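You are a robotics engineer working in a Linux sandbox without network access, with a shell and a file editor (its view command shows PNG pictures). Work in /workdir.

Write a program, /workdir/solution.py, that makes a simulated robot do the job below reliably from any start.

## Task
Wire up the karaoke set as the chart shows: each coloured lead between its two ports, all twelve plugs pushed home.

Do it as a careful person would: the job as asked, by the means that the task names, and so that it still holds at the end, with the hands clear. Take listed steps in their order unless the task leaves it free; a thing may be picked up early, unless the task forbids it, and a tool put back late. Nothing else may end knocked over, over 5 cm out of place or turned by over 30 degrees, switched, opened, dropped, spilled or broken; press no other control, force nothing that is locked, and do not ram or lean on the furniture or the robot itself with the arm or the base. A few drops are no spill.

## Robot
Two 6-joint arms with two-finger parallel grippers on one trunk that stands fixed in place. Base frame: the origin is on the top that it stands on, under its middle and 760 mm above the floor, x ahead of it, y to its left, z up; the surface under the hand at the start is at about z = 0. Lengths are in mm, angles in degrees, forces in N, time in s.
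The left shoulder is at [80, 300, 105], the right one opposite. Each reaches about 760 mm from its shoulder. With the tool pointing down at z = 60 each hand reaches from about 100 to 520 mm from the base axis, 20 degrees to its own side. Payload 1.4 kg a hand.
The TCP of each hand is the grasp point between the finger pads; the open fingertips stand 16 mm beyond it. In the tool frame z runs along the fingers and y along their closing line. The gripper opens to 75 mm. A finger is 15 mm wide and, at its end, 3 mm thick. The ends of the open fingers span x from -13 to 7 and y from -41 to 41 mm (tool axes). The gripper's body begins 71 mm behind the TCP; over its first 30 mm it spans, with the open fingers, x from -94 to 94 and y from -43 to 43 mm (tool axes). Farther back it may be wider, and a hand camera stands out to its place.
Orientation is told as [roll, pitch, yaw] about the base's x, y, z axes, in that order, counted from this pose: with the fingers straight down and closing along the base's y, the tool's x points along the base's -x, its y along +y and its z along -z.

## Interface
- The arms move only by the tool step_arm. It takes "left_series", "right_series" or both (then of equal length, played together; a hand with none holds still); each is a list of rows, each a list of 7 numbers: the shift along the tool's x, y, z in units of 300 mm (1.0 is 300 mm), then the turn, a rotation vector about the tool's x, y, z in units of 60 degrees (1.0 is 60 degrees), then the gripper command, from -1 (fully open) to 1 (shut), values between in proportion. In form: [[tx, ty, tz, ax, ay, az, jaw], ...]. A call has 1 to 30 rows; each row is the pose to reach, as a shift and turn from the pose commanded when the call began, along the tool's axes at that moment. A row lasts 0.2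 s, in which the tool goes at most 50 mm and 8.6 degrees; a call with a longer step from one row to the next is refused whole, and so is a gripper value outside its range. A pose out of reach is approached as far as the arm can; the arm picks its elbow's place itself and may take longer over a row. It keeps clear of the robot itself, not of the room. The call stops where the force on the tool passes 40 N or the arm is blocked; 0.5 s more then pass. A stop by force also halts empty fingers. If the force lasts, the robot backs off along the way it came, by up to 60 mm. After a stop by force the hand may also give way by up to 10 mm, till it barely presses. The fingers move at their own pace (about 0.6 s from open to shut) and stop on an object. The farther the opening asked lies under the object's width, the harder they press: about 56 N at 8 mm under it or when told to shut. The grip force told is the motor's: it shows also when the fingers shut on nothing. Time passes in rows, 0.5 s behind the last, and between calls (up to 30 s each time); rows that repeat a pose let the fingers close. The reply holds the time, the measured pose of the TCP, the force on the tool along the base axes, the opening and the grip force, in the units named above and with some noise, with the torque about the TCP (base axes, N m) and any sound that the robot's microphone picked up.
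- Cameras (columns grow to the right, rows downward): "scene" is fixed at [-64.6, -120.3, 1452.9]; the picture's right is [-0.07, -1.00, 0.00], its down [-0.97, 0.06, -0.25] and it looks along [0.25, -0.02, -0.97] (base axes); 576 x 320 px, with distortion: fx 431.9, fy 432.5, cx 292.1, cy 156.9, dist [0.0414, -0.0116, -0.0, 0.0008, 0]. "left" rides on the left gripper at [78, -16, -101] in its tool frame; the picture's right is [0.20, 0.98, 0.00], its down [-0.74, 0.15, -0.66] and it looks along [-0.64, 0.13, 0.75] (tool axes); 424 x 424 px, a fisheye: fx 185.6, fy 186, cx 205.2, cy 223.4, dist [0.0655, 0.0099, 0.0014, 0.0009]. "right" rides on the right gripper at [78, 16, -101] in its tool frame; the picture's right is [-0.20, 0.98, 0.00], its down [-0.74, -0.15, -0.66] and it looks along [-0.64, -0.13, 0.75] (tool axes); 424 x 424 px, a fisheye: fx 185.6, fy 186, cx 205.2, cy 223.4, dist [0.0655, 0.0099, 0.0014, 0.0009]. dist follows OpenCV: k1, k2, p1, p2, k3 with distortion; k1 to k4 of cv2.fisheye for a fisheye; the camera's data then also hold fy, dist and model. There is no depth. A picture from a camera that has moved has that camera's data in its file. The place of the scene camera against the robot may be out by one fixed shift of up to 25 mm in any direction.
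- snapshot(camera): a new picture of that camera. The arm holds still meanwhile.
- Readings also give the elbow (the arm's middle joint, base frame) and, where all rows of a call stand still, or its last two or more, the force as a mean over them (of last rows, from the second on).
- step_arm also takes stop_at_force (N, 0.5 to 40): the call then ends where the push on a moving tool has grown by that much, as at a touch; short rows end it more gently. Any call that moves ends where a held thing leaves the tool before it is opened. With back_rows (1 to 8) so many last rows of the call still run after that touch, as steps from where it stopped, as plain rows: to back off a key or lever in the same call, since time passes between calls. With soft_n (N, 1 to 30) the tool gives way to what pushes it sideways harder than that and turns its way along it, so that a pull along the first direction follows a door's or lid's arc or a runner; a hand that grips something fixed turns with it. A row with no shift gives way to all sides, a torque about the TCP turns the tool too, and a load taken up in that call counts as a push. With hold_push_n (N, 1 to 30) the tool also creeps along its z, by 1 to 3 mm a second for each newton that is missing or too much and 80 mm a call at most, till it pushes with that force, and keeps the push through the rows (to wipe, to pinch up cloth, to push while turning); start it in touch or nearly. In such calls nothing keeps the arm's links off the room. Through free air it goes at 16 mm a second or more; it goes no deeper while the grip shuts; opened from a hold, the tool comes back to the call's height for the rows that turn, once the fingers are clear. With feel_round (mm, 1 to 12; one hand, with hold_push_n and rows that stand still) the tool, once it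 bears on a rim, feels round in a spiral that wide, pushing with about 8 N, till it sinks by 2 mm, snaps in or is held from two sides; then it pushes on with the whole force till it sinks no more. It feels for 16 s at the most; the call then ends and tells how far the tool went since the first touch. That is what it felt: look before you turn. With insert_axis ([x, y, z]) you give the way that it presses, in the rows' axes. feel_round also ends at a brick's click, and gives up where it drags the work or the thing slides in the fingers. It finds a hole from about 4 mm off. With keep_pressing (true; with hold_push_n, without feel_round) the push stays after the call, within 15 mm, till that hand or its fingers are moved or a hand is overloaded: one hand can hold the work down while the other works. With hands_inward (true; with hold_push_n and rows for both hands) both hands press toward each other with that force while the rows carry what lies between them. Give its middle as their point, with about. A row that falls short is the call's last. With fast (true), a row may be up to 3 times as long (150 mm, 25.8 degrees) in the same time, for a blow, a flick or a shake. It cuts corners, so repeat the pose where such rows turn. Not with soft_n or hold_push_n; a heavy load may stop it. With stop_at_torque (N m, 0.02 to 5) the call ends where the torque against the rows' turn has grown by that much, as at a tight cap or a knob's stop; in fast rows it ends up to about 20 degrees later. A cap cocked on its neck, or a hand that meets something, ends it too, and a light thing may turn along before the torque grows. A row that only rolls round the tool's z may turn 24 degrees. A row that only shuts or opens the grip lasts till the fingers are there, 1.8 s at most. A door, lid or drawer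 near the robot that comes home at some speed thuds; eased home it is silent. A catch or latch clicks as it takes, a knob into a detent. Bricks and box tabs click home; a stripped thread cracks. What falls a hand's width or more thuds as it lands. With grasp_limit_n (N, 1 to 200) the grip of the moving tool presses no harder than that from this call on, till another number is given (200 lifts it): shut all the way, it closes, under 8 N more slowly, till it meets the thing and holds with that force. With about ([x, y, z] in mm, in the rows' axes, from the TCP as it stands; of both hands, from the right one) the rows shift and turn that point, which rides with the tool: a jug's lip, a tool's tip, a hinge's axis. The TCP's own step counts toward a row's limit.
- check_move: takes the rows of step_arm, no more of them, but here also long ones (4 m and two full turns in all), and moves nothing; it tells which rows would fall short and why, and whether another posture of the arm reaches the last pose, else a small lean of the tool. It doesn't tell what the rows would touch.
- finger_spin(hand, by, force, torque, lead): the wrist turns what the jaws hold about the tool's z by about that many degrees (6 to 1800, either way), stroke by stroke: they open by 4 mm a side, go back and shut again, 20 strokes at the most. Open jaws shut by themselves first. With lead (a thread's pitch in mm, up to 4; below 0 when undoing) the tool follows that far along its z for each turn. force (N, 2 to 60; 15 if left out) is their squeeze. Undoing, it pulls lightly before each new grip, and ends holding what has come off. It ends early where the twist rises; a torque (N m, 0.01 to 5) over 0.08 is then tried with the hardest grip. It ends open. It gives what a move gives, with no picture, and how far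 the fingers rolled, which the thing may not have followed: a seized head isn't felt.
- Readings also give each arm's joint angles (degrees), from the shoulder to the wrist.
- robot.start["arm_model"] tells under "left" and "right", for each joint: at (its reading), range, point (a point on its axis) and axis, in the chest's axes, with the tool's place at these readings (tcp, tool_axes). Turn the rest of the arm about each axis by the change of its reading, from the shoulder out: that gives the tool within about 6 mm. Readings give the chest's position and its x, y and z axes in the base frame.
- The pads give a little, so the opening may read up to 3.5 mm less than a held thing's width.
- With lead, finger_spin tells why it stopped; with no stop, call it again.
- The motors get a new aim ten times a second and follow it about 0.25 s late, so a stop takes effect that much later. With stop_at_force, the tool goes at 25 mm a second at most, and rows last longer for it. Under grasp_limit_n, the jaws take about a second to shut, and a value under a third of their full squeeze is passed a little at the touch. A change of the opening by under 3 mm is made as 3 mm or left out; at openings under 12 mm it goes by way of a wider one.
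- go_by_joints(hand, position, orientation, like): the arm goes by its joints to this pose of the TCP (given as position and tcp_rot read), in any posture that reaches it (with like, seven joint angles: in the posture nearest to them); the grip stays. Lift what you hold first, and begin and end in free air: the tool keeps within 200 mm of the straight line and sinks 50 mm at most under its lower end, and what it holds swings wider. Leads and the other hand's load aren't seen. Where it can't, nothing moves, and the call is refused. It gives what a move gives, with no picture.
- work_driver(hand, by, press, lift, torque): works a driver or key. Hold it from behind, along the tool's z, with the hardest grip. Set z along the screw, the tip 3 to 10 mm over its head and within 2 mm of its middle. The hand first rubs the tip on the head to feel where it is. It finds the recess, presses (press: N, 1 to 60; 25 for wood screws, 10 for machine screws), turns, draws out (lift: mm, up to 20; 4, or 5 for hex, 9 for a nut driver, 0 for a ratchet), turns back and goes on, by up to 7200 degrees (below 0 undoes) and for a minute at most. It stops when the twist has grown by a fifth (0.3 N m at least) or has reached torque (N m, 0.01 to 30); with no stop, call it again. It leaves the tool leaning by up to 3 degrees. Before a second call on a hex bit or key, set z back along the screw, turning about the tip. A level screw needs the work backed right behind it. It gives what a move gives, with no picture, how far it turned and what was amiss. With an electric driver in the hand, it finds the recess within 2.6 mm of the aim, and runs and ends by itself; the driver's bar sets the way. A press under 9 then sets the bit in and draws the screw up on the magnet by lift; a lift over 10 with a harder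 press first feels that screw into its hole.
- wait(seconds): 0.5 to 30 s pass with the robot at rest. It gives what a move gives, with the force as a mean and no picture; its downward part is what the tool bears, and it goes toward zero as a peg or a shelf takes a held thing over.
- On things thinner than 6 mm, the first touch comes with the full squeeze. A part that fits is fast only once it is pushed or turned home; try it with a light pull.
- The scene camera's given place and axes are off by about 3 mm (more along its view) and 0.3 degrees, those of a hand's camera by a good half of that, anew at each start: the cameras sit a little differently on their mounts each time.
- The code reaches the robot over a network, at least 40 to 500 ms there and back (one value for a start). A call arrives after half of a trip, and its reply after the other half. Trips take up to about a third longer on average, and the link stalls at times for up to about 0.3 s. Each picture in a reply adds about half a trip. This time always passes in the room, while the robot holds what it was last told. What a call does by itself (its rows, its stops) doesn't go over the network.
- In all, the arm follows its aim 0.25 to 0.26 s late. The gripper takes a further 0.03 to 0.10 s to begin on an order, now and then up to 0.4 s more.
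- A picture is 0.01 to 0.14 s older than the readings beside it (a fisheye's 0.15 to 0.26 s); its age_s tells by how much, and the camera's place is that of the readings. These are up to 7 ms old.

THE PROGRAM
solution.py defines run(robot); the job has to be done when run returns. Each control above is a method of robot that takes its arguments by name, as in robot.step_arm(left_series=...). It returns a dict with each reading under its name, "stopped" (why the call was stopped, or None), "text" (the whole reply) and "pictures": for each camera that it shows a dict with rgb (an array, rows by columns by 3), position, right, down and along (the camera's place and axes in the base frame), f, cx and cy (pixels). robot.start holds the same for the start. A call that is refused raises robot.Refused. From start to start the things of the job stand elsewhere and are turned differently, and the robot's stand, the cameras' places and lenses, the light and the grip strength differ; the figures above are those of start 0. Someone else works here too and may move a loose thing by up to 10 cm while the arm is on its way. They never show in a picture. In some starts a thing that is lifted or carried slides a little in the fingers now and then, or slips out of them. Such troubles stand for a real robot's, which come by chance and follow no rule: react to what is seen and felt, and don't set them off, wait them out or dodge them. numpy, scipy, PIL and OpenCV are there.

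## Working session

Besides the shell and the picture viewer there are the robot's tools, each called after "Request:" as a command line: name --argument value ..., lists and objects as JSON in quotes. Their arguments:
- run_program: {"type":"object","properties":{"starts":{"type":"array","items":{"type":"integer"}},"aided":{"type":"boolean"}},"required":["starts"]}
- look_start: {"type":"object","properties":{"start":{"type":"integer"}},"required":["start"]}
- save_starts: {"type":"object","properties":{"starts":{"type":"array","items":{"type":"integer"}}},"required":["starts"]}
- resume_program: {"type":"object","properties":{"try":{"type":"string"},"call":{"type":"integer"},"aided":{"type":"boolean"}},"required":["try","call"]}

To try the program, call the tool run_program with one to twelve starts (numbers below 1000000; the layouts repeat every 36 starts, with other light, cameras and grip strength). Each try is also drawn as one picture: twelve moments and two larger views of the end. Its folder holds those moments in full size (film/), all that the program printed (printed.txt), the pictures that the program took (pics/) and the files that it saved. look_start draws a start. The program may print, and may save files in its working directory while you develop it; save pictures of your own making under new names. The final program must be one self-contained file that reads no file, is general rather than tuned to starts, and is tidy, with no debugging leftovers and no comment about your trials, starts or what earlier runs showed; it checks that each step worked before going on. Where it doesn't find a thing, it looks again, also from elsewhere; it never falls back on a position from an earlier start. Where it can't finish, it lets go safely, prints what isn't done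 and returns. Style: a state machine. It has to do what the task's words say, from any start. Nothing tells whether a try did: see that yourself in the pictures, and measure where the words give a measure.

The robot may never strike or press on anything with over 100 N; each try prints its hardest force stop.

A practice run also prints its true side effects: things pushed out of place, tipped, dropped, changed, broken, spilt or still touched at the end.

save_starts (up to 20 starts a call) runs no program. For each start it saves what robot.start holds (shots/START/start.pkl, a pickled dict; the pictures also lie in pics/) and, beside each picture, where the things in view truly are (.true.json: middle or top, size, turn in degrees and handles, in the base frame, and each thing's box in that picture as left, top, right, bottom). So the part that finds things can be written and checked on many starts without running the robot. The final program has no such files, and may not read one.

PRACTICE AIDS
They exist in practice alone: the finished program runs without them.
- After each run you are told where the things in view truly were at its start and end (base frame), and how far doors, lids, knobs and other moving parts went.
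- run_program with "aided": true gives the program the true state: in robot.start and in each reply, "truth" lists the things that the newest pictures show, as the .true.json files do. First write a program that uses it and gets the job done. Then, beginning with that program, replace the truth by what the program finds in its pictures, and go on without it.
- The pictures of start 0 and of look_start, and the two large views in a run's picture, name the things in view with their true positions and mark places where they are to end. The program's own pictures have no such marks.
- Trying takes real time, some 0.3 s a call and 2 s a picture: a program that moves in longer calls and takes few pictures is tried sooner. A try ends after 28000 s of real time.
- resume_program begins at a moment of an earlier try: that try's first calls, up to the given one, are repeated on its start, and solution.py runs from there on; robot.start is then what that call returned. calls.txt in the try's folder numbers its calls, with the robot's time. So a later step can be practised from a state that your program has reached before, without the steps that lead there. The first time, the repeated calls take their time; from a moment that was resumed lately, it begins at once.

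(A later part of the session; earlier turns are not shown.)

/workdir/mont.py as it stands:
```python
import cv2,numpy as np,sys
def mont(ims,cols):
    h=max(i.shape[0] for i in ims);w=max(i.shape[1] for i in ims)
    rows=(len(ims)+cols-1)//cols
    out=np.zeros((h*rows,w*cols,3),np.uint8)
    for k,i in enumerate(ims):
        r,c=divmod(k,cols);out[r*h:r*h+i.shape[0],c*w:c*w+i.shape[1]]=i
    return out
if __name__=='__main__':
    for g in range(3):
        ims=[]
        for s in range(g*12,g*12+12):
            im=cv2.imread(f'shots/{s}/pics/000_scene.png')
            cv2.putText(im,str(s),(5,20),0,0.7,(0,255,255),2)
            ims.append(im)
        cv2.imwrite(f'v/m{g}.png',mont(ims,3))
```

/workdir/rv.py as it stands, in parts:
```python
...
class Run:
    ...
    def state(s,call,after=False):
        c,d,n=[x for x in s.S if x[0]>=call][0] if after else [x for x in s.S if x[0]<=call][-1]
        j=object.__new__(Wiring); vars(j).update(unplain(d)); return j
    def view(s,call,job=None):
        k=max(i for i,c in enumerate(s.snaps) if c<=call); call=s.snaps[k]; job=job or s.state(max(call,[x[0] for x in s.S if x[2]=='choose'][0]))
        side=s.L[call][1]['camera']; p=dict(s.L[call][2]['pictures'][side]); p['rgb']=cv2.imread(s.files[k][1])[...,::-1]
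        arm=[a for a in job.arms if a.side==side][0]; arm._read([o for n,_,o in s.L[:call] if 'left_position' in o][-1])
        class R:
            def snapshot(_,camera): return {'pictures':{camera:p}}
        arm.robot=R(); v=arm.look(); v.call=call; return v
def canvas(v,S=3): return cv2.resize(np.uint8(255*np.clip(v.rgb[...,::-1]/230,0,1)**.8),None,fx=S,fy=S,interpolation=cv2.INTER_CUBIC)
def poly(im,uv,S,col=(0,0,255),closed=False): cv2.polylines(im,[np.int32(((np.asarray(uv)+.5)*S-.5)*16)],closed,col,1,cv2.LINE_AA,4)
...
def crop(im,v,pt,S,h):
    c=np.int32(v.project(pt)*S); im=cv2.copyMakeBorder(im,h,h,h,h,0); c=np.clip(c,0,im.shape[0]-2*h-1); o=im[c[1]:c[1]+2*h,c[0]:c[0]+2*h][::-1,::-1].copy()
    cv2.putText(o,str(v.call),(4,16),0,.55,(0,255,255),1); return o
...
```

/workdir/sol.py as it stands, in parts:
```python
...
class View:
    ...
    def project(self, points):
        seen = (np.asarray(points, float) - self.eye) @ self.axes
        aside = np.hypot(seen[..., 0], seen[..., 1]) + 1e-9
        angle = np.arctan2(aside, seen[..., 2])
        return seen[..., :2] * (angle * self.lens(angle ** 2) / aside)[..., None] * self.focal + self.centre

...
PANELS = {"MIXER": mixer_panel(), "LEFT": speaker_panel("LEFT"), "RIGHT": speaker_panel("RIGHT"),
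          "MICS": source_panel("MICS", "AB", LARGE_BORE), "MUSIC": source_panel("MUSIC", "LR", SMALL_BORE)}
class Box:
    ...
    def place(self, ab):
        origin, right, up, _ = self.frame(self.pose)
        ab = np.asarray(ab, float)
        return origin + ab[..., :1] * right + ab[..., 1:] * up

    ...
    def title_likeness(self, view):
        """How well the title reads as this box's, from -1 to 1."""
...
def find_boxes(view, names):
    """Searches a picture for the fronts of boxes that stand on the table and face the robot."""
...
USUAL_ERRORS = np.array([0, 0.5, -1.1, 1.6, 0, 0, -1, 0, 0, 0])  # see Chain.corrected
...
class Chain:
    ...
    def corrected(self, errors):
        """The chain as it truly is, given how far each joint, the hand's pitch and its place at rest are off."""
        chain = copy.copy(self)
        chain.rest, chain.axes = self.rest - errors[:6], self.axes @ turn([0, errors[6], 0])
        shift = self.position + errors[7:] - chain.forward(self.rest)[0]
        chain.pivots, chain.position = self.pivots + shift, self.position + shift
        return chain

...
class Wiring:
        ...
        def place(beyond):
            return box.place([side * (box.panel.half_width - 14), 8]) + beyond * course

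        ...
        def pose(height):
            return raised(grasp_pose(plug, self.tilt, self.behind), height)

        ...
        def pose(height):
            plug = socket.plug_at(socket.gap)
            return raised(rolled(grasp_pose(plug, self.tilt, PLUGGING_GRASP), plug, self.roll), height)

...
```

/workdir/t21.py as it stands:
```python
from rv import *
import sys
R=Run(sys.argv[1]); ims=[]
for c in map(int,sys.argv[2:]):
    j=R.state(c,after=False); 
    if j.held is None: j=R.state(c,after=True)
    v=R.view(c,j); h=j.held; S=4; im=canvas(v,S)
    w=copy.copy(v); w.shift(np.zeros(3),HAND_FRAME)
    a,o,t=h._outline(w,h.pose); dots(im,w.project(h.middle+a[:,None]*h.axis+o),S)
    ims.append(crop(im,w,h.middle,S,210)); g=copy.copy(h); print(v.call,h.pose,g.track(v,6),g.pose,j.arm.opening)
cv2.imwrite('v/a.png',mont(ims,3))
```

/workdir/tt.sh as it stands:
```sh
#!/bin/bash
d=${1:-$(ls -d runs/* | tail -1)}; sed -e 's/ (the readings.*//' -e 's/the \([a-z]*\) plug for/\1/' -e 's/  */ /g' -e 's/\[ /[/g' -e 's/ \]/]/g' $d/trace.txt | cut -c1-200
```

View /workdir/runs/038_start29/film.png

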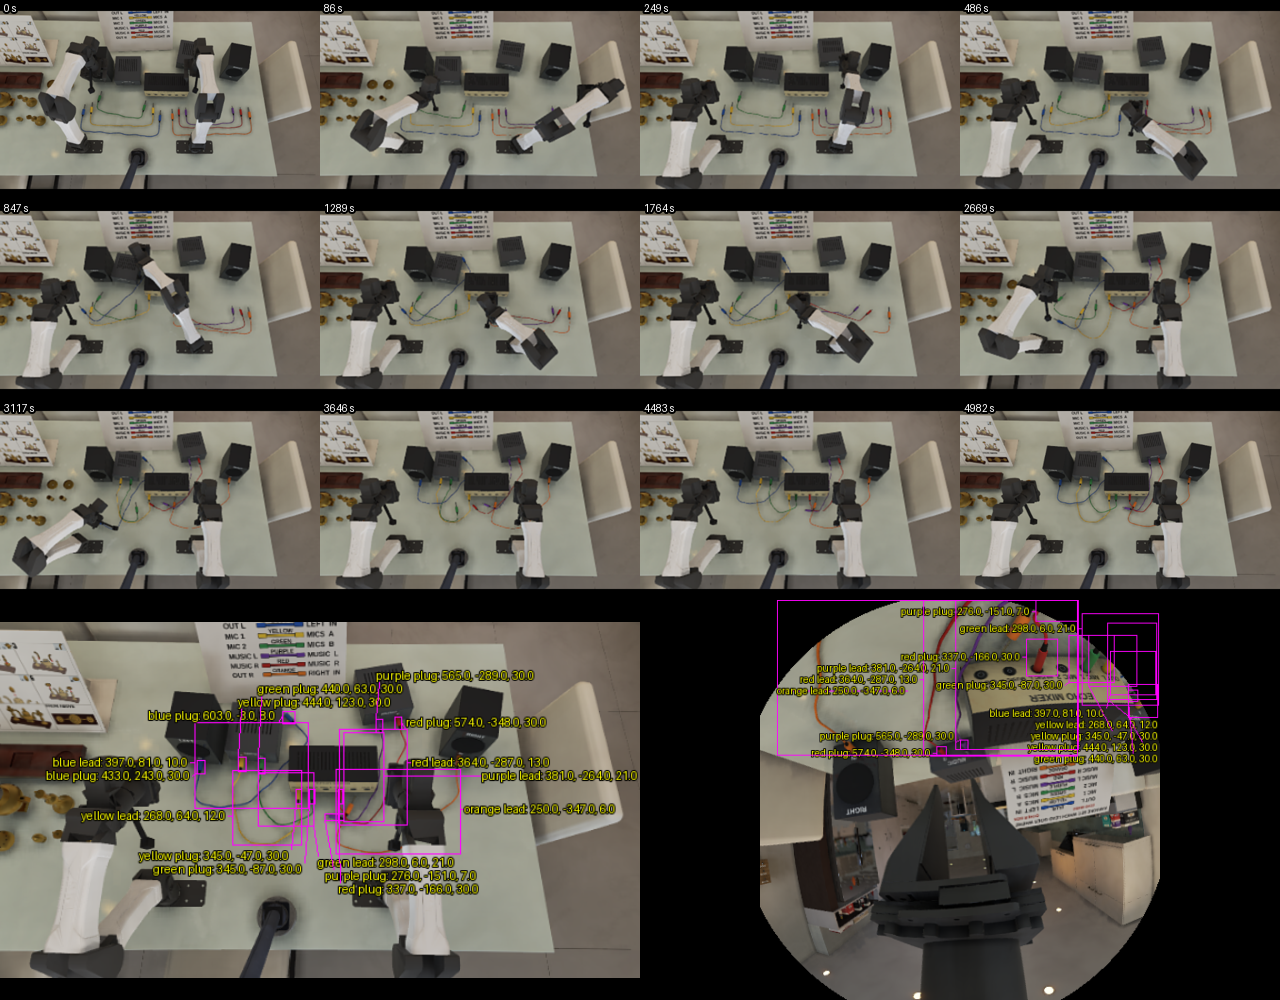

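```bash
cd /workdir && ./tt.sh runs/038_start29 | awk '($1>=264 && $1<=316) || ($1>=388 && $1<=434)' | cut -c1-170; python t21.py 038_start29 185 273 281 285 405 409
```

```text
 264 PICK orange MIXER OUT R right tilt 46 0 8.0 [279.3 -193.3 7.9 0.9 -1.] spot None
 271 hold [15.2 0. -9.3 -2.3 0.] 13.4 f [-1. 0. 4.]
 273 CARRY orange MIXER OUT R right
 276 note MIXER True [350.1 -106.2 30.5 -1.1] [346.4 -104.3 29.5 -1. 3.7 -3.1]
 279 gap 17.6 side -1.5 up -21.6 box [348.4 -105.1 29. -1.8] held [1.8 -9.2 -2.9 -0.] f [-1. 2. 0.]
 279 ENTER orange MIXER OUT R right
 281 gap 5.5 side 1.3 up 0.1 box [346.6 -103.7 29.1 -1.] held [1.9 -9. -3. -0.] f [-1. -0. -0.]
 283 gap 4.1 side -0.7 up -0.5 box [346.2 -104.3 29.2 -0.2] held [2. -9.4 -3. -0.] f [-1. -0. 0.]
 285 gap -2.2 side -0.9 up 0.3 box [346.4 -104.6 29.2 -0.3] held [2.1 -9.1 -2.7 -0.] f [-0. 0. 0.]
 286 P2.0 > -2.6 side -2.2 up -0.0 f [0. 1. -1.]
 287 gap -2.5 side -1.0 up 0.4 box [346.4 -103.9 29.5 -0.2] held [1.5 -9.7 -2.4 -0.] f [0. 1. -1.]
 288 P3.5 > -2.7 side -1.1 up 0.2 f [-3. -0. -3.]
 288 PUSH orange MIXER OUT R right
 289 T6.0 > -3.1 side -1.6 up 0.9 f [-5. 3. -0.]
 290 seen 3.0 miss 1.4 [346.6 -103.1 -0.2] True
 291 T6.0 > -3.2 side -0.5 up 1.5 f [-4. 3. -0.]
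 292 seen 3.1 miss 1.5 [346.8 -103.3 -0.3] True
 293 T6.0 > -3.1 side -0.8 up 1.5 f [-5. 3. -1.]
 294 seen 2.6 miss 1.8 [347.1 -103.3 -0.2] True
 294 BACK_OFF orange MIXER OUT R right
 295 T0.0 > 12.3 side -1.1 up -0.9 f [1. 3. 1.]
 296 seen -12.7 miss 2.9 [346.2 -104.7 0.4] True
 297 seen -13.4 miss 3.0 [346.2 -104.8 0.9] True
 297 gap 13.5 side -2.9 up -1.3 box [346.2 -104.8 29.4 0.9] held [1.6 -9.2 -2.7 -0.] f [1. 3. 1.]
 297 ENTER orange MIXER OUT R right
 299 gap 4.0 side -0.6 up -0.9 box [345.9 -104.7 29.4 0.2] held [2. -9.1 -2.8 -0.] f [-1. -1. 0.]
 301 gap 2.5 side 1.8 up 1.1 box [345.7 -104.1 29.1 0.1] held [1.9 -9.8 -3.1 -0.] f [0. 0. -0.]
 303 gap 2.8 side -0.9 up -1.0 box [345.7 -105. 29.3 -0.1] held [1.8 -9. -3.2 -0.] f [-2. -1. -1.]
 305 gap -2.3 side 0.9 up 0.8 box [345.1 -104. 29.2 -0.2] held [1.9 -9.2 -3.3 -0.] f [0. -0. 0.]
 306 P2.0 > -3.5 side -1.1 up -0.8 f [-3. -1. -1.]
 307 gap -3.0 side -1.1 up -0.4 box [345.8 -104.2 29.9 -0.4] held [1.7 -8.9 -3.4 -0.] f [-3. -1. -1.]
 308 P3.5 > -3.8 side -1.3 up 0.0 f [-3. 1. 0.]
 308 PUSH orange MIXER OUT R right
 309 T6.0 > -3.9 side -2.0 up 1.8 f [-4. 2. -1.]
 310 seen 3.3 miss 1.6 [346.4 -103.1 -0.3] True
 311 T6.0 > -3.3 side -1.1 up 1.5 f [-5. 3. -0.]
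 312 seen 2.7 miss 2.1 [346.9 -103.3 -0.2] True
 313 T6.0 > -2.8 side -1.3 up 1.9 f [-6. 2. -2.]
 314 seen 2.5 miss 2.3 [346.9 -103.3 -0.] True
 314 BACK_OFF orange MIXER OUT R right
 315 T0.0 > 12.2 side -2.0 up 0.2 f [1. 3. -0.]
 316 seen -13.1 miss 3.8 [346.3 -104.9 0.8] True
 388 PICK blue MIXER OUT L right tilt 46 0 8.0 [217.4 -110.5 6.8 -0.6 -4.1] spot None
 395 hold [15.8 0. -9.7 -2.6 0.] 13.8 f [-3. 0. 5.]
 397 CARRY blue MIXER OUT L right
 400 note MIXER True [346.9 -104.5 29.1 0.7] [342.7 -102.9 31.3 0.1 0. 2.8]
 403 gap 28.2 side 2.2 up -20.7 box [348.2 -103.2 30.9 -0.4] held [1.8 -9.4 -2.9 -0.] f [-1. -1. 0.]
 403 ENTER blue MIXER OUT L right
 405 gap 7.5 side 0.7 up 1.0 box [348.1 -102.4 30.2 -0.5] held [2. -9.9 -2.9 -0.] f [-1. -0. -0.]
 407 gap 3.4 side 0.8 up 0.4 box [347.8 -102.4 30.2 -0.5] held [1.7 -9.9 -2.9 -0.] f [-0. 0. -1.]
 409 gap -2.5 side -0.3 up 0.0 box [347.6 -101.9 30.4 -0.5] held [1.7 -9.4 -2.8 -0.] f [-0. -1. -0.]
 410 P2.0 > -10.4 side 0.3 up -7.7 f [-0. -1. -1.]
 411 gap -6.0 side -1.8 up -8.3 box [350.4 -103.8 30.1 -1.4] held [1.9 -8.9 -3.2 -0.] f [-0. -1. -1.]
 412 P3.5 > -18.8 side 0.4 up -11.9 f [-0. 0. -0.]
 412 PUSH blue MIXER OUT L right
 413 T6.0 > -42.5 side 1.6 up -33.4 f [1. 3. -0.]
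 414 seen 41.9 miss 34.7 [350.9 -104.3 -1.5] True
 415 T6.0 > -65.6 side -1.5 up -35.5 f [2. 4. 0.]
 416 seen 65.4 miss 35.7 [351. -104.6 -1.6] True
 417 T6.0 > -90.6 side -7.4 up -38.6 f [0. 4. 0.]
 418 seen 90.0 miss 40.1 [351.5 -105.6 -1.6] True
 419 T6.0 > -118.2 side -10.4 up -47.3 f [0. 4. 2.]
 420 seen 119.4 miss 49.0 [351.5 -105.9 -1.] True
 421 T6.0 > -147.8 side -10.4 up -49.2 f [1. 5. 2.]
 422 seen 147.8 miss 50.3 [351.5 -105.9 -1.] False
 423 T6.0 > -176.5 side -10.1 up -50.8 f [0. 4. 0.]
 424 seen 176.5 miss 51.8 [351.5 -105.9 -1.] False
 425 T6.0 > -209.5 side 1.5 up -52.0 f [3. 3. 2.]
 426 seen 209.5 miss 52.0 [351.5 -105.9 -1.] False
 427 T6.0 > -238.0 side 5.0 up -40.2 f [3. 3. 1.]
 428 seen 238.0 miss 40.5 [351.5 -105.9 -1.] False
 429 T6.0 > -266.6 side 7.2 up -40.4 f [5. 5. 1.]
 430 seen 266.6 miss 41.1 [351.5 -105.9 -1.] False
 431 T6.0 > -293.5 side 8.0 up -38.1 f [-3. -3. -2.]
 432 seen 293.5 miss 38.9 [351.5 -105.9 -1.] False
 432 TROUBLE the right arm cannot reach [585. -10. 51.]
 432 RECOVER blue MIXER OUT L right
 434 VERIFY blue MIXER OUT L right
185 [17.1  0.  -9.6 -2.2  0. ] False [17.1  0.  -9.6 -2.2  0. ] 13.1
273 [15.2  2.  -9.1 -2.8 -0. ] True [15.2  1.8 -9.5 -3.  -0. ] 13.4
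281 [15.2  1.8 -9.2 -2.9 -0. ] True [15.2  2.  -9.3 -3.  -0. ] 13.1
285 [15.2  1.8 -9.2 -2.9 -0. ] True [15.2  2.1 -9.  -2.7 -0. ] 13.1
405 [15.8  1.8 -9.4 -2.9 -0. ] True [15.8  2.  -9.9 -2.9 -0. ] 13.1
409 [15.8  1.8 -9.4 -2.9 -0. ] True [15.8  1.7 -9.6 -3.2 -0. ] 13.1
```

View /workdir/v/a.png

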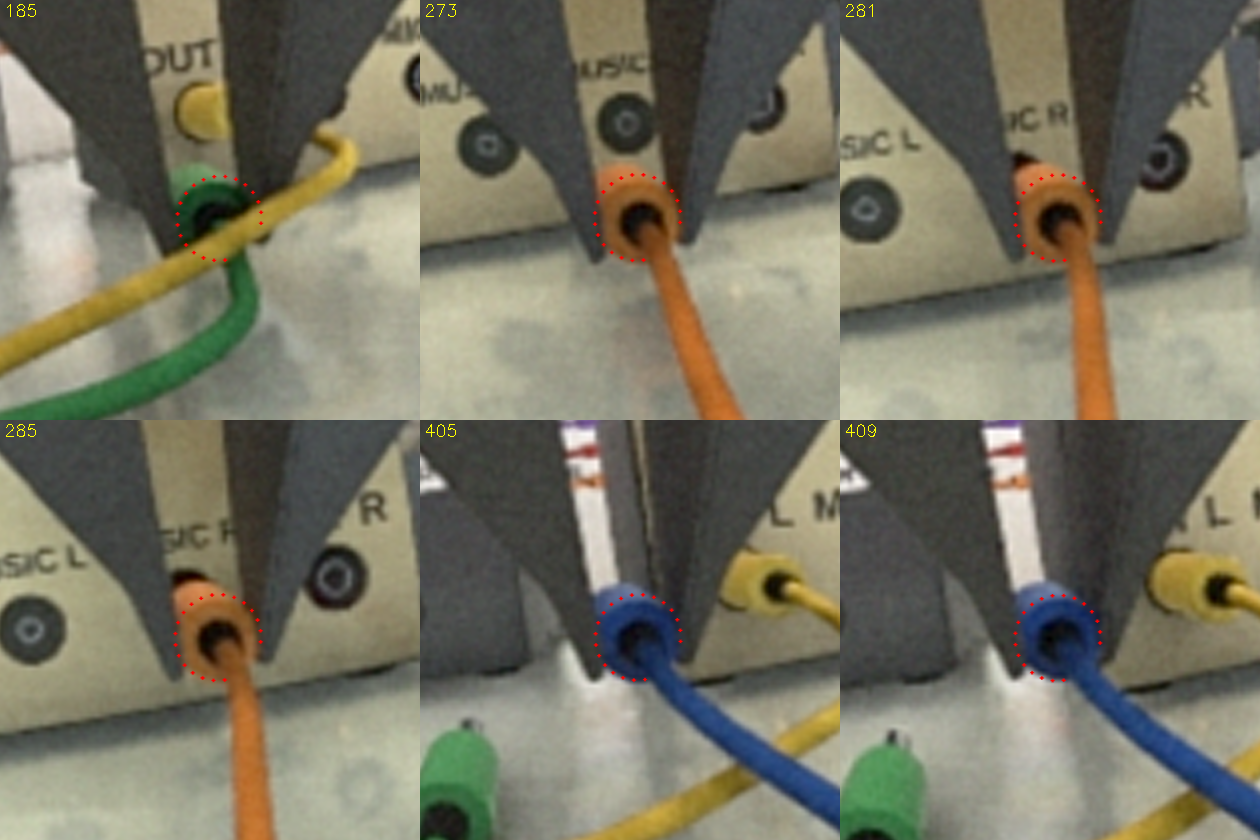

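```bash
cd /workdir && cat > t23.py <<'E'
from rv import *
import sys
R=Run(sys.argv[1]); ims=[]
j=R.state(34)
for a in j.arms: a.chain=a.as_read.corrected(USUAL_ERRORS)
for c in [c for c in R.snaps if c<=34]:
    v=R.view(c,j); bs=find_boxes(v,list(PANELS))
    print(c,v.arm.side,[(b.name,b.pose[[0,1,5]].round().tolist(),round(b.score,1),round(b.title_likeness(v),2)) for b in bs])
    for b in bs:
        if b.name=='MIXER':
            im=canvas(v,2); P=b.panel
            poly(im,v.project(b.place([(-P.half_width,P.foot),(P.half_width,P.foot),(P.half_width,P.top),(-P.half_width,P.top)])),2,closed=True)
            ims.append(crop(im,v,b.pose[:3],2,210))
cv2.imwrite('v/a.png',mont(ims,3))
E
python t23.py 038_start29
```

```text
6 left [('MICS', [410.0, 71.0, 2.0], np.float32(5.1), np.float64(0.93))]
8 left [('MICS', [416.0, 75.0, 3.0], np.float32(5.1), np.float64(0.92))]
10 left [('LEFT', [416.0, 247.0, -6.0], np.float32(6.4), np.float64(0.93))]
12 left []
14 left [('LEFT', [436.0, 261.0, 1.0], np.float32(8.1), np.float64(0.89)), ('MICS', [415.0, 102.0, 1.0], np.float32(5.2), np.float64(0.94))]
17 right []
19 right [('RIGHT', [440.0, -524.0, -12.0], np.float32(7.7), np.float64(0.91))]
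21 right [('MIXER', [351.0, -178.0, -1.0], np.float32(21.2), np.float64(0.94))]
23 right []
25 right [('MIXER', [363.0, -144.0, -2.0], np.float32(10.8), np.float64(-0.07)), ('MICS', [430.0, 42.0, -0.0], np.float32(5.2), np.float64(0.95))]
28 right [('MUSIC', [521.0, -250.0, -12.0], np.float32(5.8), np.float64(0.84))]
30 right [('MUSIC', [516.0, -256.0, -11.0], np.float32(5.8), np.float64(0.9))]
32 right [('RIGHT', [447.0, -494.0, -19.0], np.float32(4.6), np.float64(0.86))]
34 right []
```

View /workdir/v/a.png

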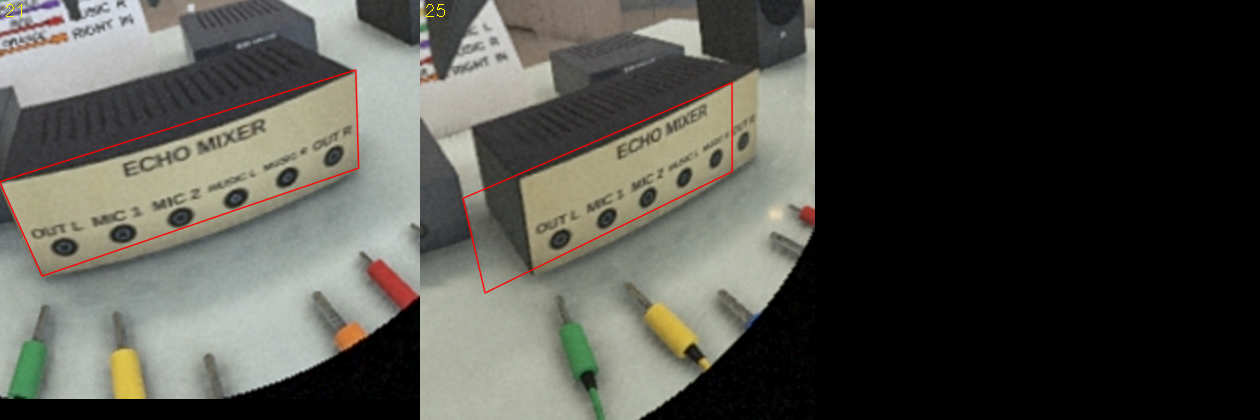

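```bash
cd /workdir && ./tt.sh runs/038_start29 | awk '$1>=794' | grep -E "TROUBLE|PICK|REGRIP|MAKE_ROOM|snap|BACK_OFF" | cut -c1-140 | head -90; ./tt.sh runs/038_start18 | grep -E "seen .* miss" | awk '{print $5}' | sort -n | tail -8 | tr '\n' ' '; tail -1 runs/038*/trace.txt
```

```text
 794 MAKE_ROOM yellow MICS A left
 814 MAKE_ROOM yellow MICS A left
 837 PICK red MIXER MUSIC R right tilt 46 0 0 [307.1 -266.6 4.3 -3.4 -6.5] spot [340. -254.6]
 945 PICK purple MIXER MUSIC L right tilt 10 0 0 [254.7 -260.3 -5. -2. 2.5] spot [310. -296.3]
1038 PICK purple MIXER MUSIC L right tilt 46 0 8.0 [301.7 -309.1 5.9 -1.4 -18.2] spot None
1079 REGRIP purple MIXER MUSIC L right
1086 TROUBLE the fingers do not hold purple MIXER MUSIC L by its body
1093 REGRIP purple MIXER MUSIC L right
1100 TROUBLE the fingers do not hold purple MIXER MUSIC L by its body
1107 REGRIP purple MIXER MUSIC L right
1114 TROUBLE the fingers do not hold purple MIXER MUSIC L by its body
1121 REGRIP purple MIXER MUSIC L right
1128 TROUBLE the fingers do not hold purple MIXER MUSIC L by its body
1214 PICK purple MUSIC L right tilt 46 14 8.0 [275.7 -433.8 5.3 -1.4 -44.1] spot None
1243 ! None snap []
1329 PICK red MUSIC R right tilt 46 0 8.0 [254. -506.1 5.2 -1. -45.7] spot None
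1368 REGRIP red MUSIC R right
1377 ! None snap []
1463 PICK orange RIGHT IN right tilt 46 0 8.0 [242.7 -617.2 6. -2.4 -4.5] spot None
1492 ! None snap []
1590 PICK yellow MICS A left tilt 0 0 0 [266.9 286. 6.1 -3.3 -6.3] spot [265. 106.]
1687 PICK green MICS B left tilt 46 -28 8.0 [332.6 241.6 7.1 -0. -41.7] spot None
1724 ! None snap []
1814 PICK yellow MICS A left tilt 46 14 8.0 [255.8 107.6 5.9 -2.6 -36.1] spot None
1849 ! None snap []
1945 PICK blue LEFT IN left tilt 20 0 0 [192.7 227.9 7.8 0.3 61.] spot [325. 227.9]
2042 PICK blue LEFT IN left tilt 46 0 8.0 [320.7 228.3 6.8 -1.5 -0.] spot None
2085 ! None snap []
2173 PICK orange MIXER OUT R right tilt 46 0 8.0 [294.2 -192.1 8.4 0. -9.4] spot None
2189 TROUBLE orange MIXER OUT R and its port are not both in sight
2274 PICK red MIXER MUSIC R right tilt 46 0 8.0 [281.5 -81.1 5.4 -0.8 44.1] spot None
2283 TROUBLE red MIXER MUSIC R does not show between the fingers
2368 PICK green MIXER MIC 2 right tilt 46 0 8.0 [264.3 24.4 7.5 -0.5 10.7] spot None
2401 ! None snap []
2487 PICK orange MIXER OUT R right tilt 46 0 8.0 [295.7 -197.9 6.3 -2.4 -13.2] spot None
2496 TROUBLE orange MIXER OUT R does not show between the fingers
2586 PICK red MIXER MUSIC R right tilt 20 0 13 [290.5 -85.5 5.5 -0.4 67.1] spot [250. -109.5]
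2679 PICK red MIXER MUSIC R right tilt 46 0 8.0 [253.3 -110.6 5.3 -0.8 16.2] spot None
2706 ! None snap []
2792 PICK orange MIXER OUT R right tilt 46 0 8.0 [290.6 -195.4 7.6 0.5 -11.1] spot None
2801 TROUBLE orange MIXER OUT R does not show between the fingers
2886 PICK orange MIXER OUT R right tilt 46 0 8.0 [290.3 -194.9 8. 0.9 -13.9] spot None
2895 TROUBLE orange MIXER OUT R does not show between the fingers
2980 PICK orange MIXER OUT R right tilt 46 0 8.0 [291.7 -195.5 6.5 -2.2 -15.5] spot None
2989 TROUBLE orange MIXER OUT R does not show between the fingers
3074 PICK orange MIXER OUT R right tilt 46 0 8.0 [289.9 -194.3 7.1 -0.8 -17.3] spot None
3083 TROUBLE orange MIXER OUT R does not show between the fingers
3168 PICK orange MIXER OUT R right tilt 46 0 8.0 [286. -191.3 8.2 0.7 -17.7] spot None
3177 TROUBLE orange MIXER OUT R does not show between the fingers
2.4 2.5 2.5 2.6 3.0 3.3 4.1 4.5 tail: option used in invalid context -- 1
```

```bash
cd /workdir && ./tt.sh runs/038_start18 | grep -vE "gap|CARRY|ENTER|None snap|VERIFY|PUSH|LAY_DOWN|hold|T6.0" | awk '/seen .* miss/{printf " %s/%s",$3,$5; next} /P[23]/{printf " %s%s",$2,$4; next} {printf "\n%s",$0}' | cut -c1-210
```

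```text
 0 SURVEY None None
 34 LEFT(440,185,-0.2) MICS(425,31,-0.5) MIXER(361,-199,0.3) MUSIC(458,-423,-0.4) RIGHT(465,-579,-11.1) 
 bl(257,266,2) ye(232,228,5) gr(242,183,-7) gr(235,-88,-9) ye(266,-129,-0) bl(274,-175,1) or(238,-229,-3) re(283,-274,2) pu(269,-320,4) pu(277,-593,3) re(284,-629,-0) or(222,-668,-3)
 34 LOCATE red MIXER MUSIC R right
 48 PICK red MIXER MUSIC R right tilt 33 0 0 [282.9 -274.4 4.9 -2.5 -0.8] spot [325. -346.4]
 62 LOCATE yellow MIXER MIC 1 right
 66 PICK yellow MIXER MIC 1 right tilt 46 0 8.0 [264.3 -127.5 7.5 -0.1 0.1] spot None P2.0-3.5 P3.5-5.9 13.3/3.0 20.0/2.4 23.1/1.6 26.1/1.6 29.0/1.3
 110 measure MIC 1 True 0.0 seen -1.4 sharp 0.12 True [359.9 -199.9 0.5]
 110 LOCATE purple MIXER MUSIC L right
 141 PICK purple MIXER MUSIC L right tilt 10 0 0 [268.6 -320.4 5.4 -1.1 3.8] spot [295. -380.4]
 155 LOCATE orange MIXER OUT R right
 211 PICK orange MIXER OUT R right tilt 20 0 0 [237.6 -227.9 7.3 -0.7 -1.9] spot [295. -407.9]
 225 LOCATE red MIXER MUSIC R right
 229 PICK red MIXER MUSIC R right tilt 46 0 8.0 [323.8 -345. 4.8 -2.9 -14.8] spot None P2.0-2.3 P3.5-3.1 7.4/0.6
 263 measure MUSIC R True 0.0 seen 0.6 sharp 0.15 True [359.8 -200.3 0.4]
 263 LOCATE purple MIXER MUSIC L right
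 267 PICK purple MIXER MUSIC L right tilt 46 0 8.0 [303.3 -368.9 5. -1.9 -37.9] spot None P2.0-3.8 P3.5-5.6 9.5/2.5 10.6/1.4
 298 T7.5 > -13.3 side 0.0 up -1.7 f [-2. 2. -2.] 12.9/1.4
 300 T7.5 > -14.7 side -0.0 up -1.1 f [-4. 2. -2.]
 307 measure MUSIC L True 0.0 seen -1.8 sharp 0.23 True [360.2 -200.3 0.4]
 307 measure MUSIC R True 0.0 seen 0.8 sharp 0.13 True [360.2 -200.3 0.4]
 307 LOCATE orange MIXER OUT R right
 311 PICK orange MIXER OUT R right tilt 46 0 8.0 [294.5 -395.4 6.8 -1.6 -41.9] spot None P2.0-2.4 P3.5-4.4 11.2/4.5 18.1/3.3 23.3/2.5
 351 measure OUT R True 0.0 seen 1.9 sharp 0.10 True [359.9 -199.9 0.6]
 351 measure MUSIC R True 0.0 seen 0.3 sharp 0.15 True [359.9 -199.9 0.6]
 351 LOCATE green MIXER MIC 2 right
 361 PICK green MIXER MIC 2 right tilt 20 0 0 [273.2 -88.9 7.6 -0.1 2.9] spot [295. -52.9]
 375 LOCATE blue MIXER OUT L right
 379 PICK blue MIXER OUT L right tilt 46 0 8.0 [273.3 -175.3 7.3 -0.1 1.2] spot None P2.0-5.3 P3.5-11.3 20.1/1.9 24.7/1.6 29.0/0.9
 417 measure OUT L True 0.0 seen -0.6 sharp 0.22 True [359.1 -200.5 0.7]
 417 measure MIC 1 True 0.0 seen 1.2 sharp 0.09 True [359.1 -200.5 0.7]
 417 LOCATE green MIXER MIC 2 right
 421 PICK green MIXER MIC 2 right tilt 46 0 8.0 [292.3 -55.9 7.4 0.2 6.1] spot None
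 433 note MIXER True [359.1 -200.5 30. 0.7] [357.2 -195.7 30.2 0.4 0.5 1.3] P2.0-5.0 P3.5-7.4 13.6/2.3 20.3/2.2 24.5/1.4 29.3/1.2
 461 measure MIC 2 True 0.0 seen 0.3 sharp 0.09 True [358. -201.9 1.4]
 461 measure MIC 1 True 0.0 seen -0.7 sharp 0.13 True [358. -201.9 1.4]
 461 measure MUSIC L True 0.0 seen -1.1 sharp 0.21 True [358. -201.9 1.4]
 461 LOCATE purple MUSIC L right
 465 PICK purple MUSIC L right tilt 46 0 8.0 [265.5 -501.7 6.2 0.3 -19.4] spot None P2.0-2.3 P3.5-3.5 8.3/0.4
 499 measure L True 0.0 seen 0.1 sharp 0.14 True [459.3 -423.5 0.1]
 501 LOCATE green MICS B left
 504 LOCATE green MICS B left
 508 PICK green MICS B left tilt 39 0 8.0 [237. 114.5 5.4 -3.1 45.5] spot None P2.0-7.4 P3.5-13.8 18.9/1.1 21.5/0.8 23.7/0.6 26.9/0.6 30.4/0.8
 550 measure B True 0.0 seen -0.6 sharp 0.15 True [427.3 30.6 -0.8]
 552 LOCATE red MUSIC R right
 556 PICK red MUSIC R right tilt 46 0 8.0 [282.1 -625.8 5.3 -1.8 -12.9] spot None P2.0-3.1 P3.5-3.8 8.0/0.3 9.4/0.1
 587 T7.5 > -11.9 side -0.1 up -0.4 f [-8. 2. -1.]
 594 measure R True 0.0 seen 1.0 sharp 0.14 True [459.6 -423. -0.6]
 594 measure L True 0.0 seen -0.1 sharp 0.14 True [459.6 -423. -0.6]
 596 LOCATE yellow MICS A left
 600 PICK yellow MICS A left tilt 46 0 8.0 [231.6 220. 6.9 -1. 24.2] spot None P2.0-7.3 P3.5-11.8 18.9/0.7 23.3/0.9 27.0/0.9
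 638 measure A True 0.0 seen -1.8 sharp 0.15 True [428.6 30.3 0.3]
 638 measure B True 0.0 seen -0.8 sharp 0.16 True [428.6 30.3 0.3]
 640 LOCATE orange RIGHT IN right
 644 PICK orange RIGHT IN right tilt 46 0 8.0 [218.4 -672.3 7.5 0.1 24.2] spot None P2.0-7.7 P3.5-10.0 15.3/2.3 18.2/1.1 20.0/0.8 22.4/0.9 24.9/1.0 27.5/0.9
 688 note RIGHT True [466.7 -582.9 28.4 -7.2] [464.6 -580.6 28. -0.4 -0.5 -9.2]
 688 measure IN True 0.0 seen -0.1 sharp 0.17 True [464.6 -580.6 -9.2]
 690 LOCATE blue LEFT IN left
 710 PICK blue LEFT IN left tilt 10 0 0 [257.6 267.1 6.3 -2.5 -6.4] spot [340. 219.1]
 724 LOCATE blue LEFT IN left
 728 PICK blue LEFT IN left tilt 46 0 8.0 [336.8 220.9 6.7 -1.1 -27.9] spot None
 740 note LEFT True [440. 185.5 30. -0.2] [435.7 184. 29.7 -0.6 2. 1.3] P2.0-4.7 P3.5-9.4 16.0/4.1 20.3/2.6 24.4/2.4
 766 note LEFT True [441.3 188.6 28.3 -4.4] [439.4 190.2 27.4 -0.5 -0.6 -3.]
 766 measure IN True 0.0 seen 0.4 sharp 0.15 True [439.4 190.2 -3.]
 772 measure OUT L True 0.0 seen 0.2 sharp 0.23 True [357.4 -200. 1.6]
 772 measure MIC 1 True 0.0 seen 0.5 sharp 0.10 True [357.4 -200. 1.6]
 778 measure A True 0.0 seen -1.5 sharp 0.15 True [427.2 28.4 -0.2]
 778 measure B True 0.0 seen -0.9 sharp 0.15 True [427.2 28.4 -0.2]
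 784 measure MIC 2 True 0.0 seen 1.3 sharp 0.11 True [357.2 -200.4 1.7]
 784 measure MUSIC L True 0.0 seen -0.7 sharp 0.23 True [357.2 -200.4 1.7]
 788 measure L True 0.0 seen 0.6 sharp 0.15 True [458.7 -424.3 0.2]
 788 measure R True 0.0 seen 1.3 sharp 0.15 True [458.7 -424.3 0.2]
 792 measure MUSIC R True 0.0 seen 0.4 sharp 0.15 True [357.1 -200.7 1.8]
 792 measure OUT R True 0.0 seen 1.2 sharp 0.14 True [357.1 -200.7 1.8]
 796 measure IN True 0.0 seen -0.7 sharp 0.19 True [463.2 -583. -9.4]
 796 FINISH orange RIGHT IN right
 799 LEFT(439,190,-3.0) MICS(427,28,-0.2) MIXER(357,-201,1.8) MUSIC(459,-424,0.2) RIGHT(463,-583,-9.4) 
 
 799 real time 2391
```

```bash
cd /workdir && python t21.py 038_start29 2182 2189 2283 2496 2801 3177; ./tt.sh runs/038_start29 | awk '($1>=1038 && $1<=1093) || ($1>=1345 && $1<=1378)' | grep -v "gap" | cut -c1-130; ./tt.sh runs/038_start29 | awk '($1>=794 && $1<=822)' | grep -v press | cut -c1-150
```

```text
2182 [  6.6   3.2 -13.5  -4.5  -0. ] False [  6.6   3.2 -13.5  -4.5  -0. ] 13.4
2189 [  6.6   3.2 -13.5  -4.5  -0. ] True [  6.6   3.6 -13.6  -4.6  -0. ] 13.4
2283 [15.3  0.  -9.5 -2.5  0. ] False [15.3  0.  -9.5 -2.5  0. ] 10.6
2496 [ 10.2   0.  -11.9  -3.6   0. ] False [ 10.2   0.  -11.9  -3.6   0. ] 13.4
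2801 [  7.3   0.  -14.9  -4.6   0. ] False [  7.3   0.  -14.9  -4.6   0. ] 13.4
3177 [13.2  0.  -9.9 -2.8  0. ] False [13.2  0.  -9.9 -2.8  0. ] 13.4
1038 PICK purple MIXER MUSIC L right tilt 46 0 8.0 [301.7 -309.1 5.9 -1.4 -18.2] spot None
1045 hold [15.1 0. -10.8 -2.1 0.] 10.2 f [-1. -0. 5.]
1047 CARRY purple MIXER MUSIC L right
1050 note MIXER True [346.8 -104.7 29.2 0.7] [350.8 -104.5 28.2 0.3 3.9 1.]
1053 ENTER purple MIXER MUSIC L right
1060 P2.0 > -6.5 side 0.1 up -1.0 f [0. -0. -1.]
1062 P3.5 > -11.6 side 0.9 up -0.9 f [-2. 1. -2.]
1062 PUSH purple MIXER MUSIC L right
1063 T6.0 > -16.0 side -0.5 up -1.7 f [-4. 2. 0.]
1064 seen 15.9 miss 1.8 [349.1 -103.6 0.8] True
1065 T6.0 > -16.1 side -1.1 up 0.4 f [-5. 3. 2.]
1066 seen 16.2 miss 1.0 [349. -103.4 0.9] True
1067 T7.5 > -16.3 side -1.0 up 0.1 f [-7. 3. 1.]
1068 seen 16.6 miss 0.7 [348.4 -103.3 1.7] True
1069 T9.0 > -16.7 side -1.4 up -0.3 f [-9. 3. 0.]
1070 seen 16.4 miss 1.3 [348.8 -103.2 1.8] True
1071 T10.0 > -16.3 side -2.3 up -0.1 f [-9. 3. 1.]
1072 seen 15.9 miss 2.3 [349.2 -103.1 1.6] True
1075 VERIFY purple MIXER MUSIC L right
1079 note MIXER True [349.2 -103.1 29.6 1.6] [350.9 -107.1 30.3 -0.3 -1.4 -0.1]
1079 measure MUSIC L True 14.1 seen 14.1 sharp 0.19 False [350.9 -107.1 -0.1]
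1079 REGRIP purple MIXER MUSIC L right
1086 TROUBLE the fingers do not hold purple MIXER MUSIC L by its body
1086 RECOVER purple MIXER MUSIC L right
1089 VERIFY purple MIXER MUSIC L right
1093 measure MUSIC L True 15.4 seen 15.4 sharp 0.18 False [351. -107.1 -0.3]
1093 REGRIP purple MIXER MUSIC L right
1351 P2.0 > 2.3 side 0.1 up 0.9 f [-2. -0. -0.]
1353 P3.5 > 2.5 side -0.2 up 0.2 f [-4. -0. 2.]
1353 PUSH red MUSIC R right
1354 T6.0 > -6.4 side -0.6 up -3.0 f [-3. 0. -3.]
1355 seen 7.1 miss 2.5 [569.1 -313. 7.1] True
1356 T6.0 > -10.3 side -0.8 up -2.0 f [-8. 0. -2.]
1357 seen 7.6 miss 1.6 [571.5 -312.6 7.5] True
1358 T7.5 > -15.6 side 0.5 up -2.4 f [-10. 0. -3.]
1359 seen 12.0 miss 2.7 [575.4 -314.4 7.4] True
1360 T7.5 > -20.0 side -1.3 up -2.3 f [-8. -1. -2.]
1361 seen 14.7 miss 2.9 [580.7 -314.5 7.5] True
1364 VERIFY red MUSIC R right
1368 note MUSIC True [580.7 -314.5 27.2 7.5] [580.2 -313.9 29.2 -0. -0.2 10.6]
1368 measure R True 2.8 seen 2.8 sharp 0.15 False [580.2 -313.9 10.6]
1368 measure L True 0.0 seen -1.4 sharp 0.15 True [580.2 -313.9 10.6]
1368 REGRIP red MUSIC R right
1375 hold [16.9 0. -11.1 -1.9 0.] 10.6 f [-0. 0. -0.]
1376 PUSH red MUSIC R right
1377 ! None snap []
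1377 T6.0 > -14.2 side -1.9 up -2.5 f [-7. -0. -2.]
 794 MAKE_ROOM yellow MICS A left
 814 LEFT(438,234,-0.9) MICS(431,101,-11.1) MIXER(347,-105,0.7) MUSIC(552,-307,9.1) RIGHT(455,-521,-16.7) 
 814 MAKE_ROOM yellow MICS A left
 818 note MICS False [431.4 100.6 28.1 -11.1] [431.4 100.6 28.1 -0.5 1.3 -11.1]
 821 note MICS True [431.4 100.6 28.1 -11.1] [444.8 88.5 28. -0.1 0.5 -2.]
 821 LEFT(438,234,-0.9) MICS(445,88,-2.0) MIXER(347,-105,0.7) MUSIC(552,-307,9.1) RIGHT(455,-521,-16.7) 
```

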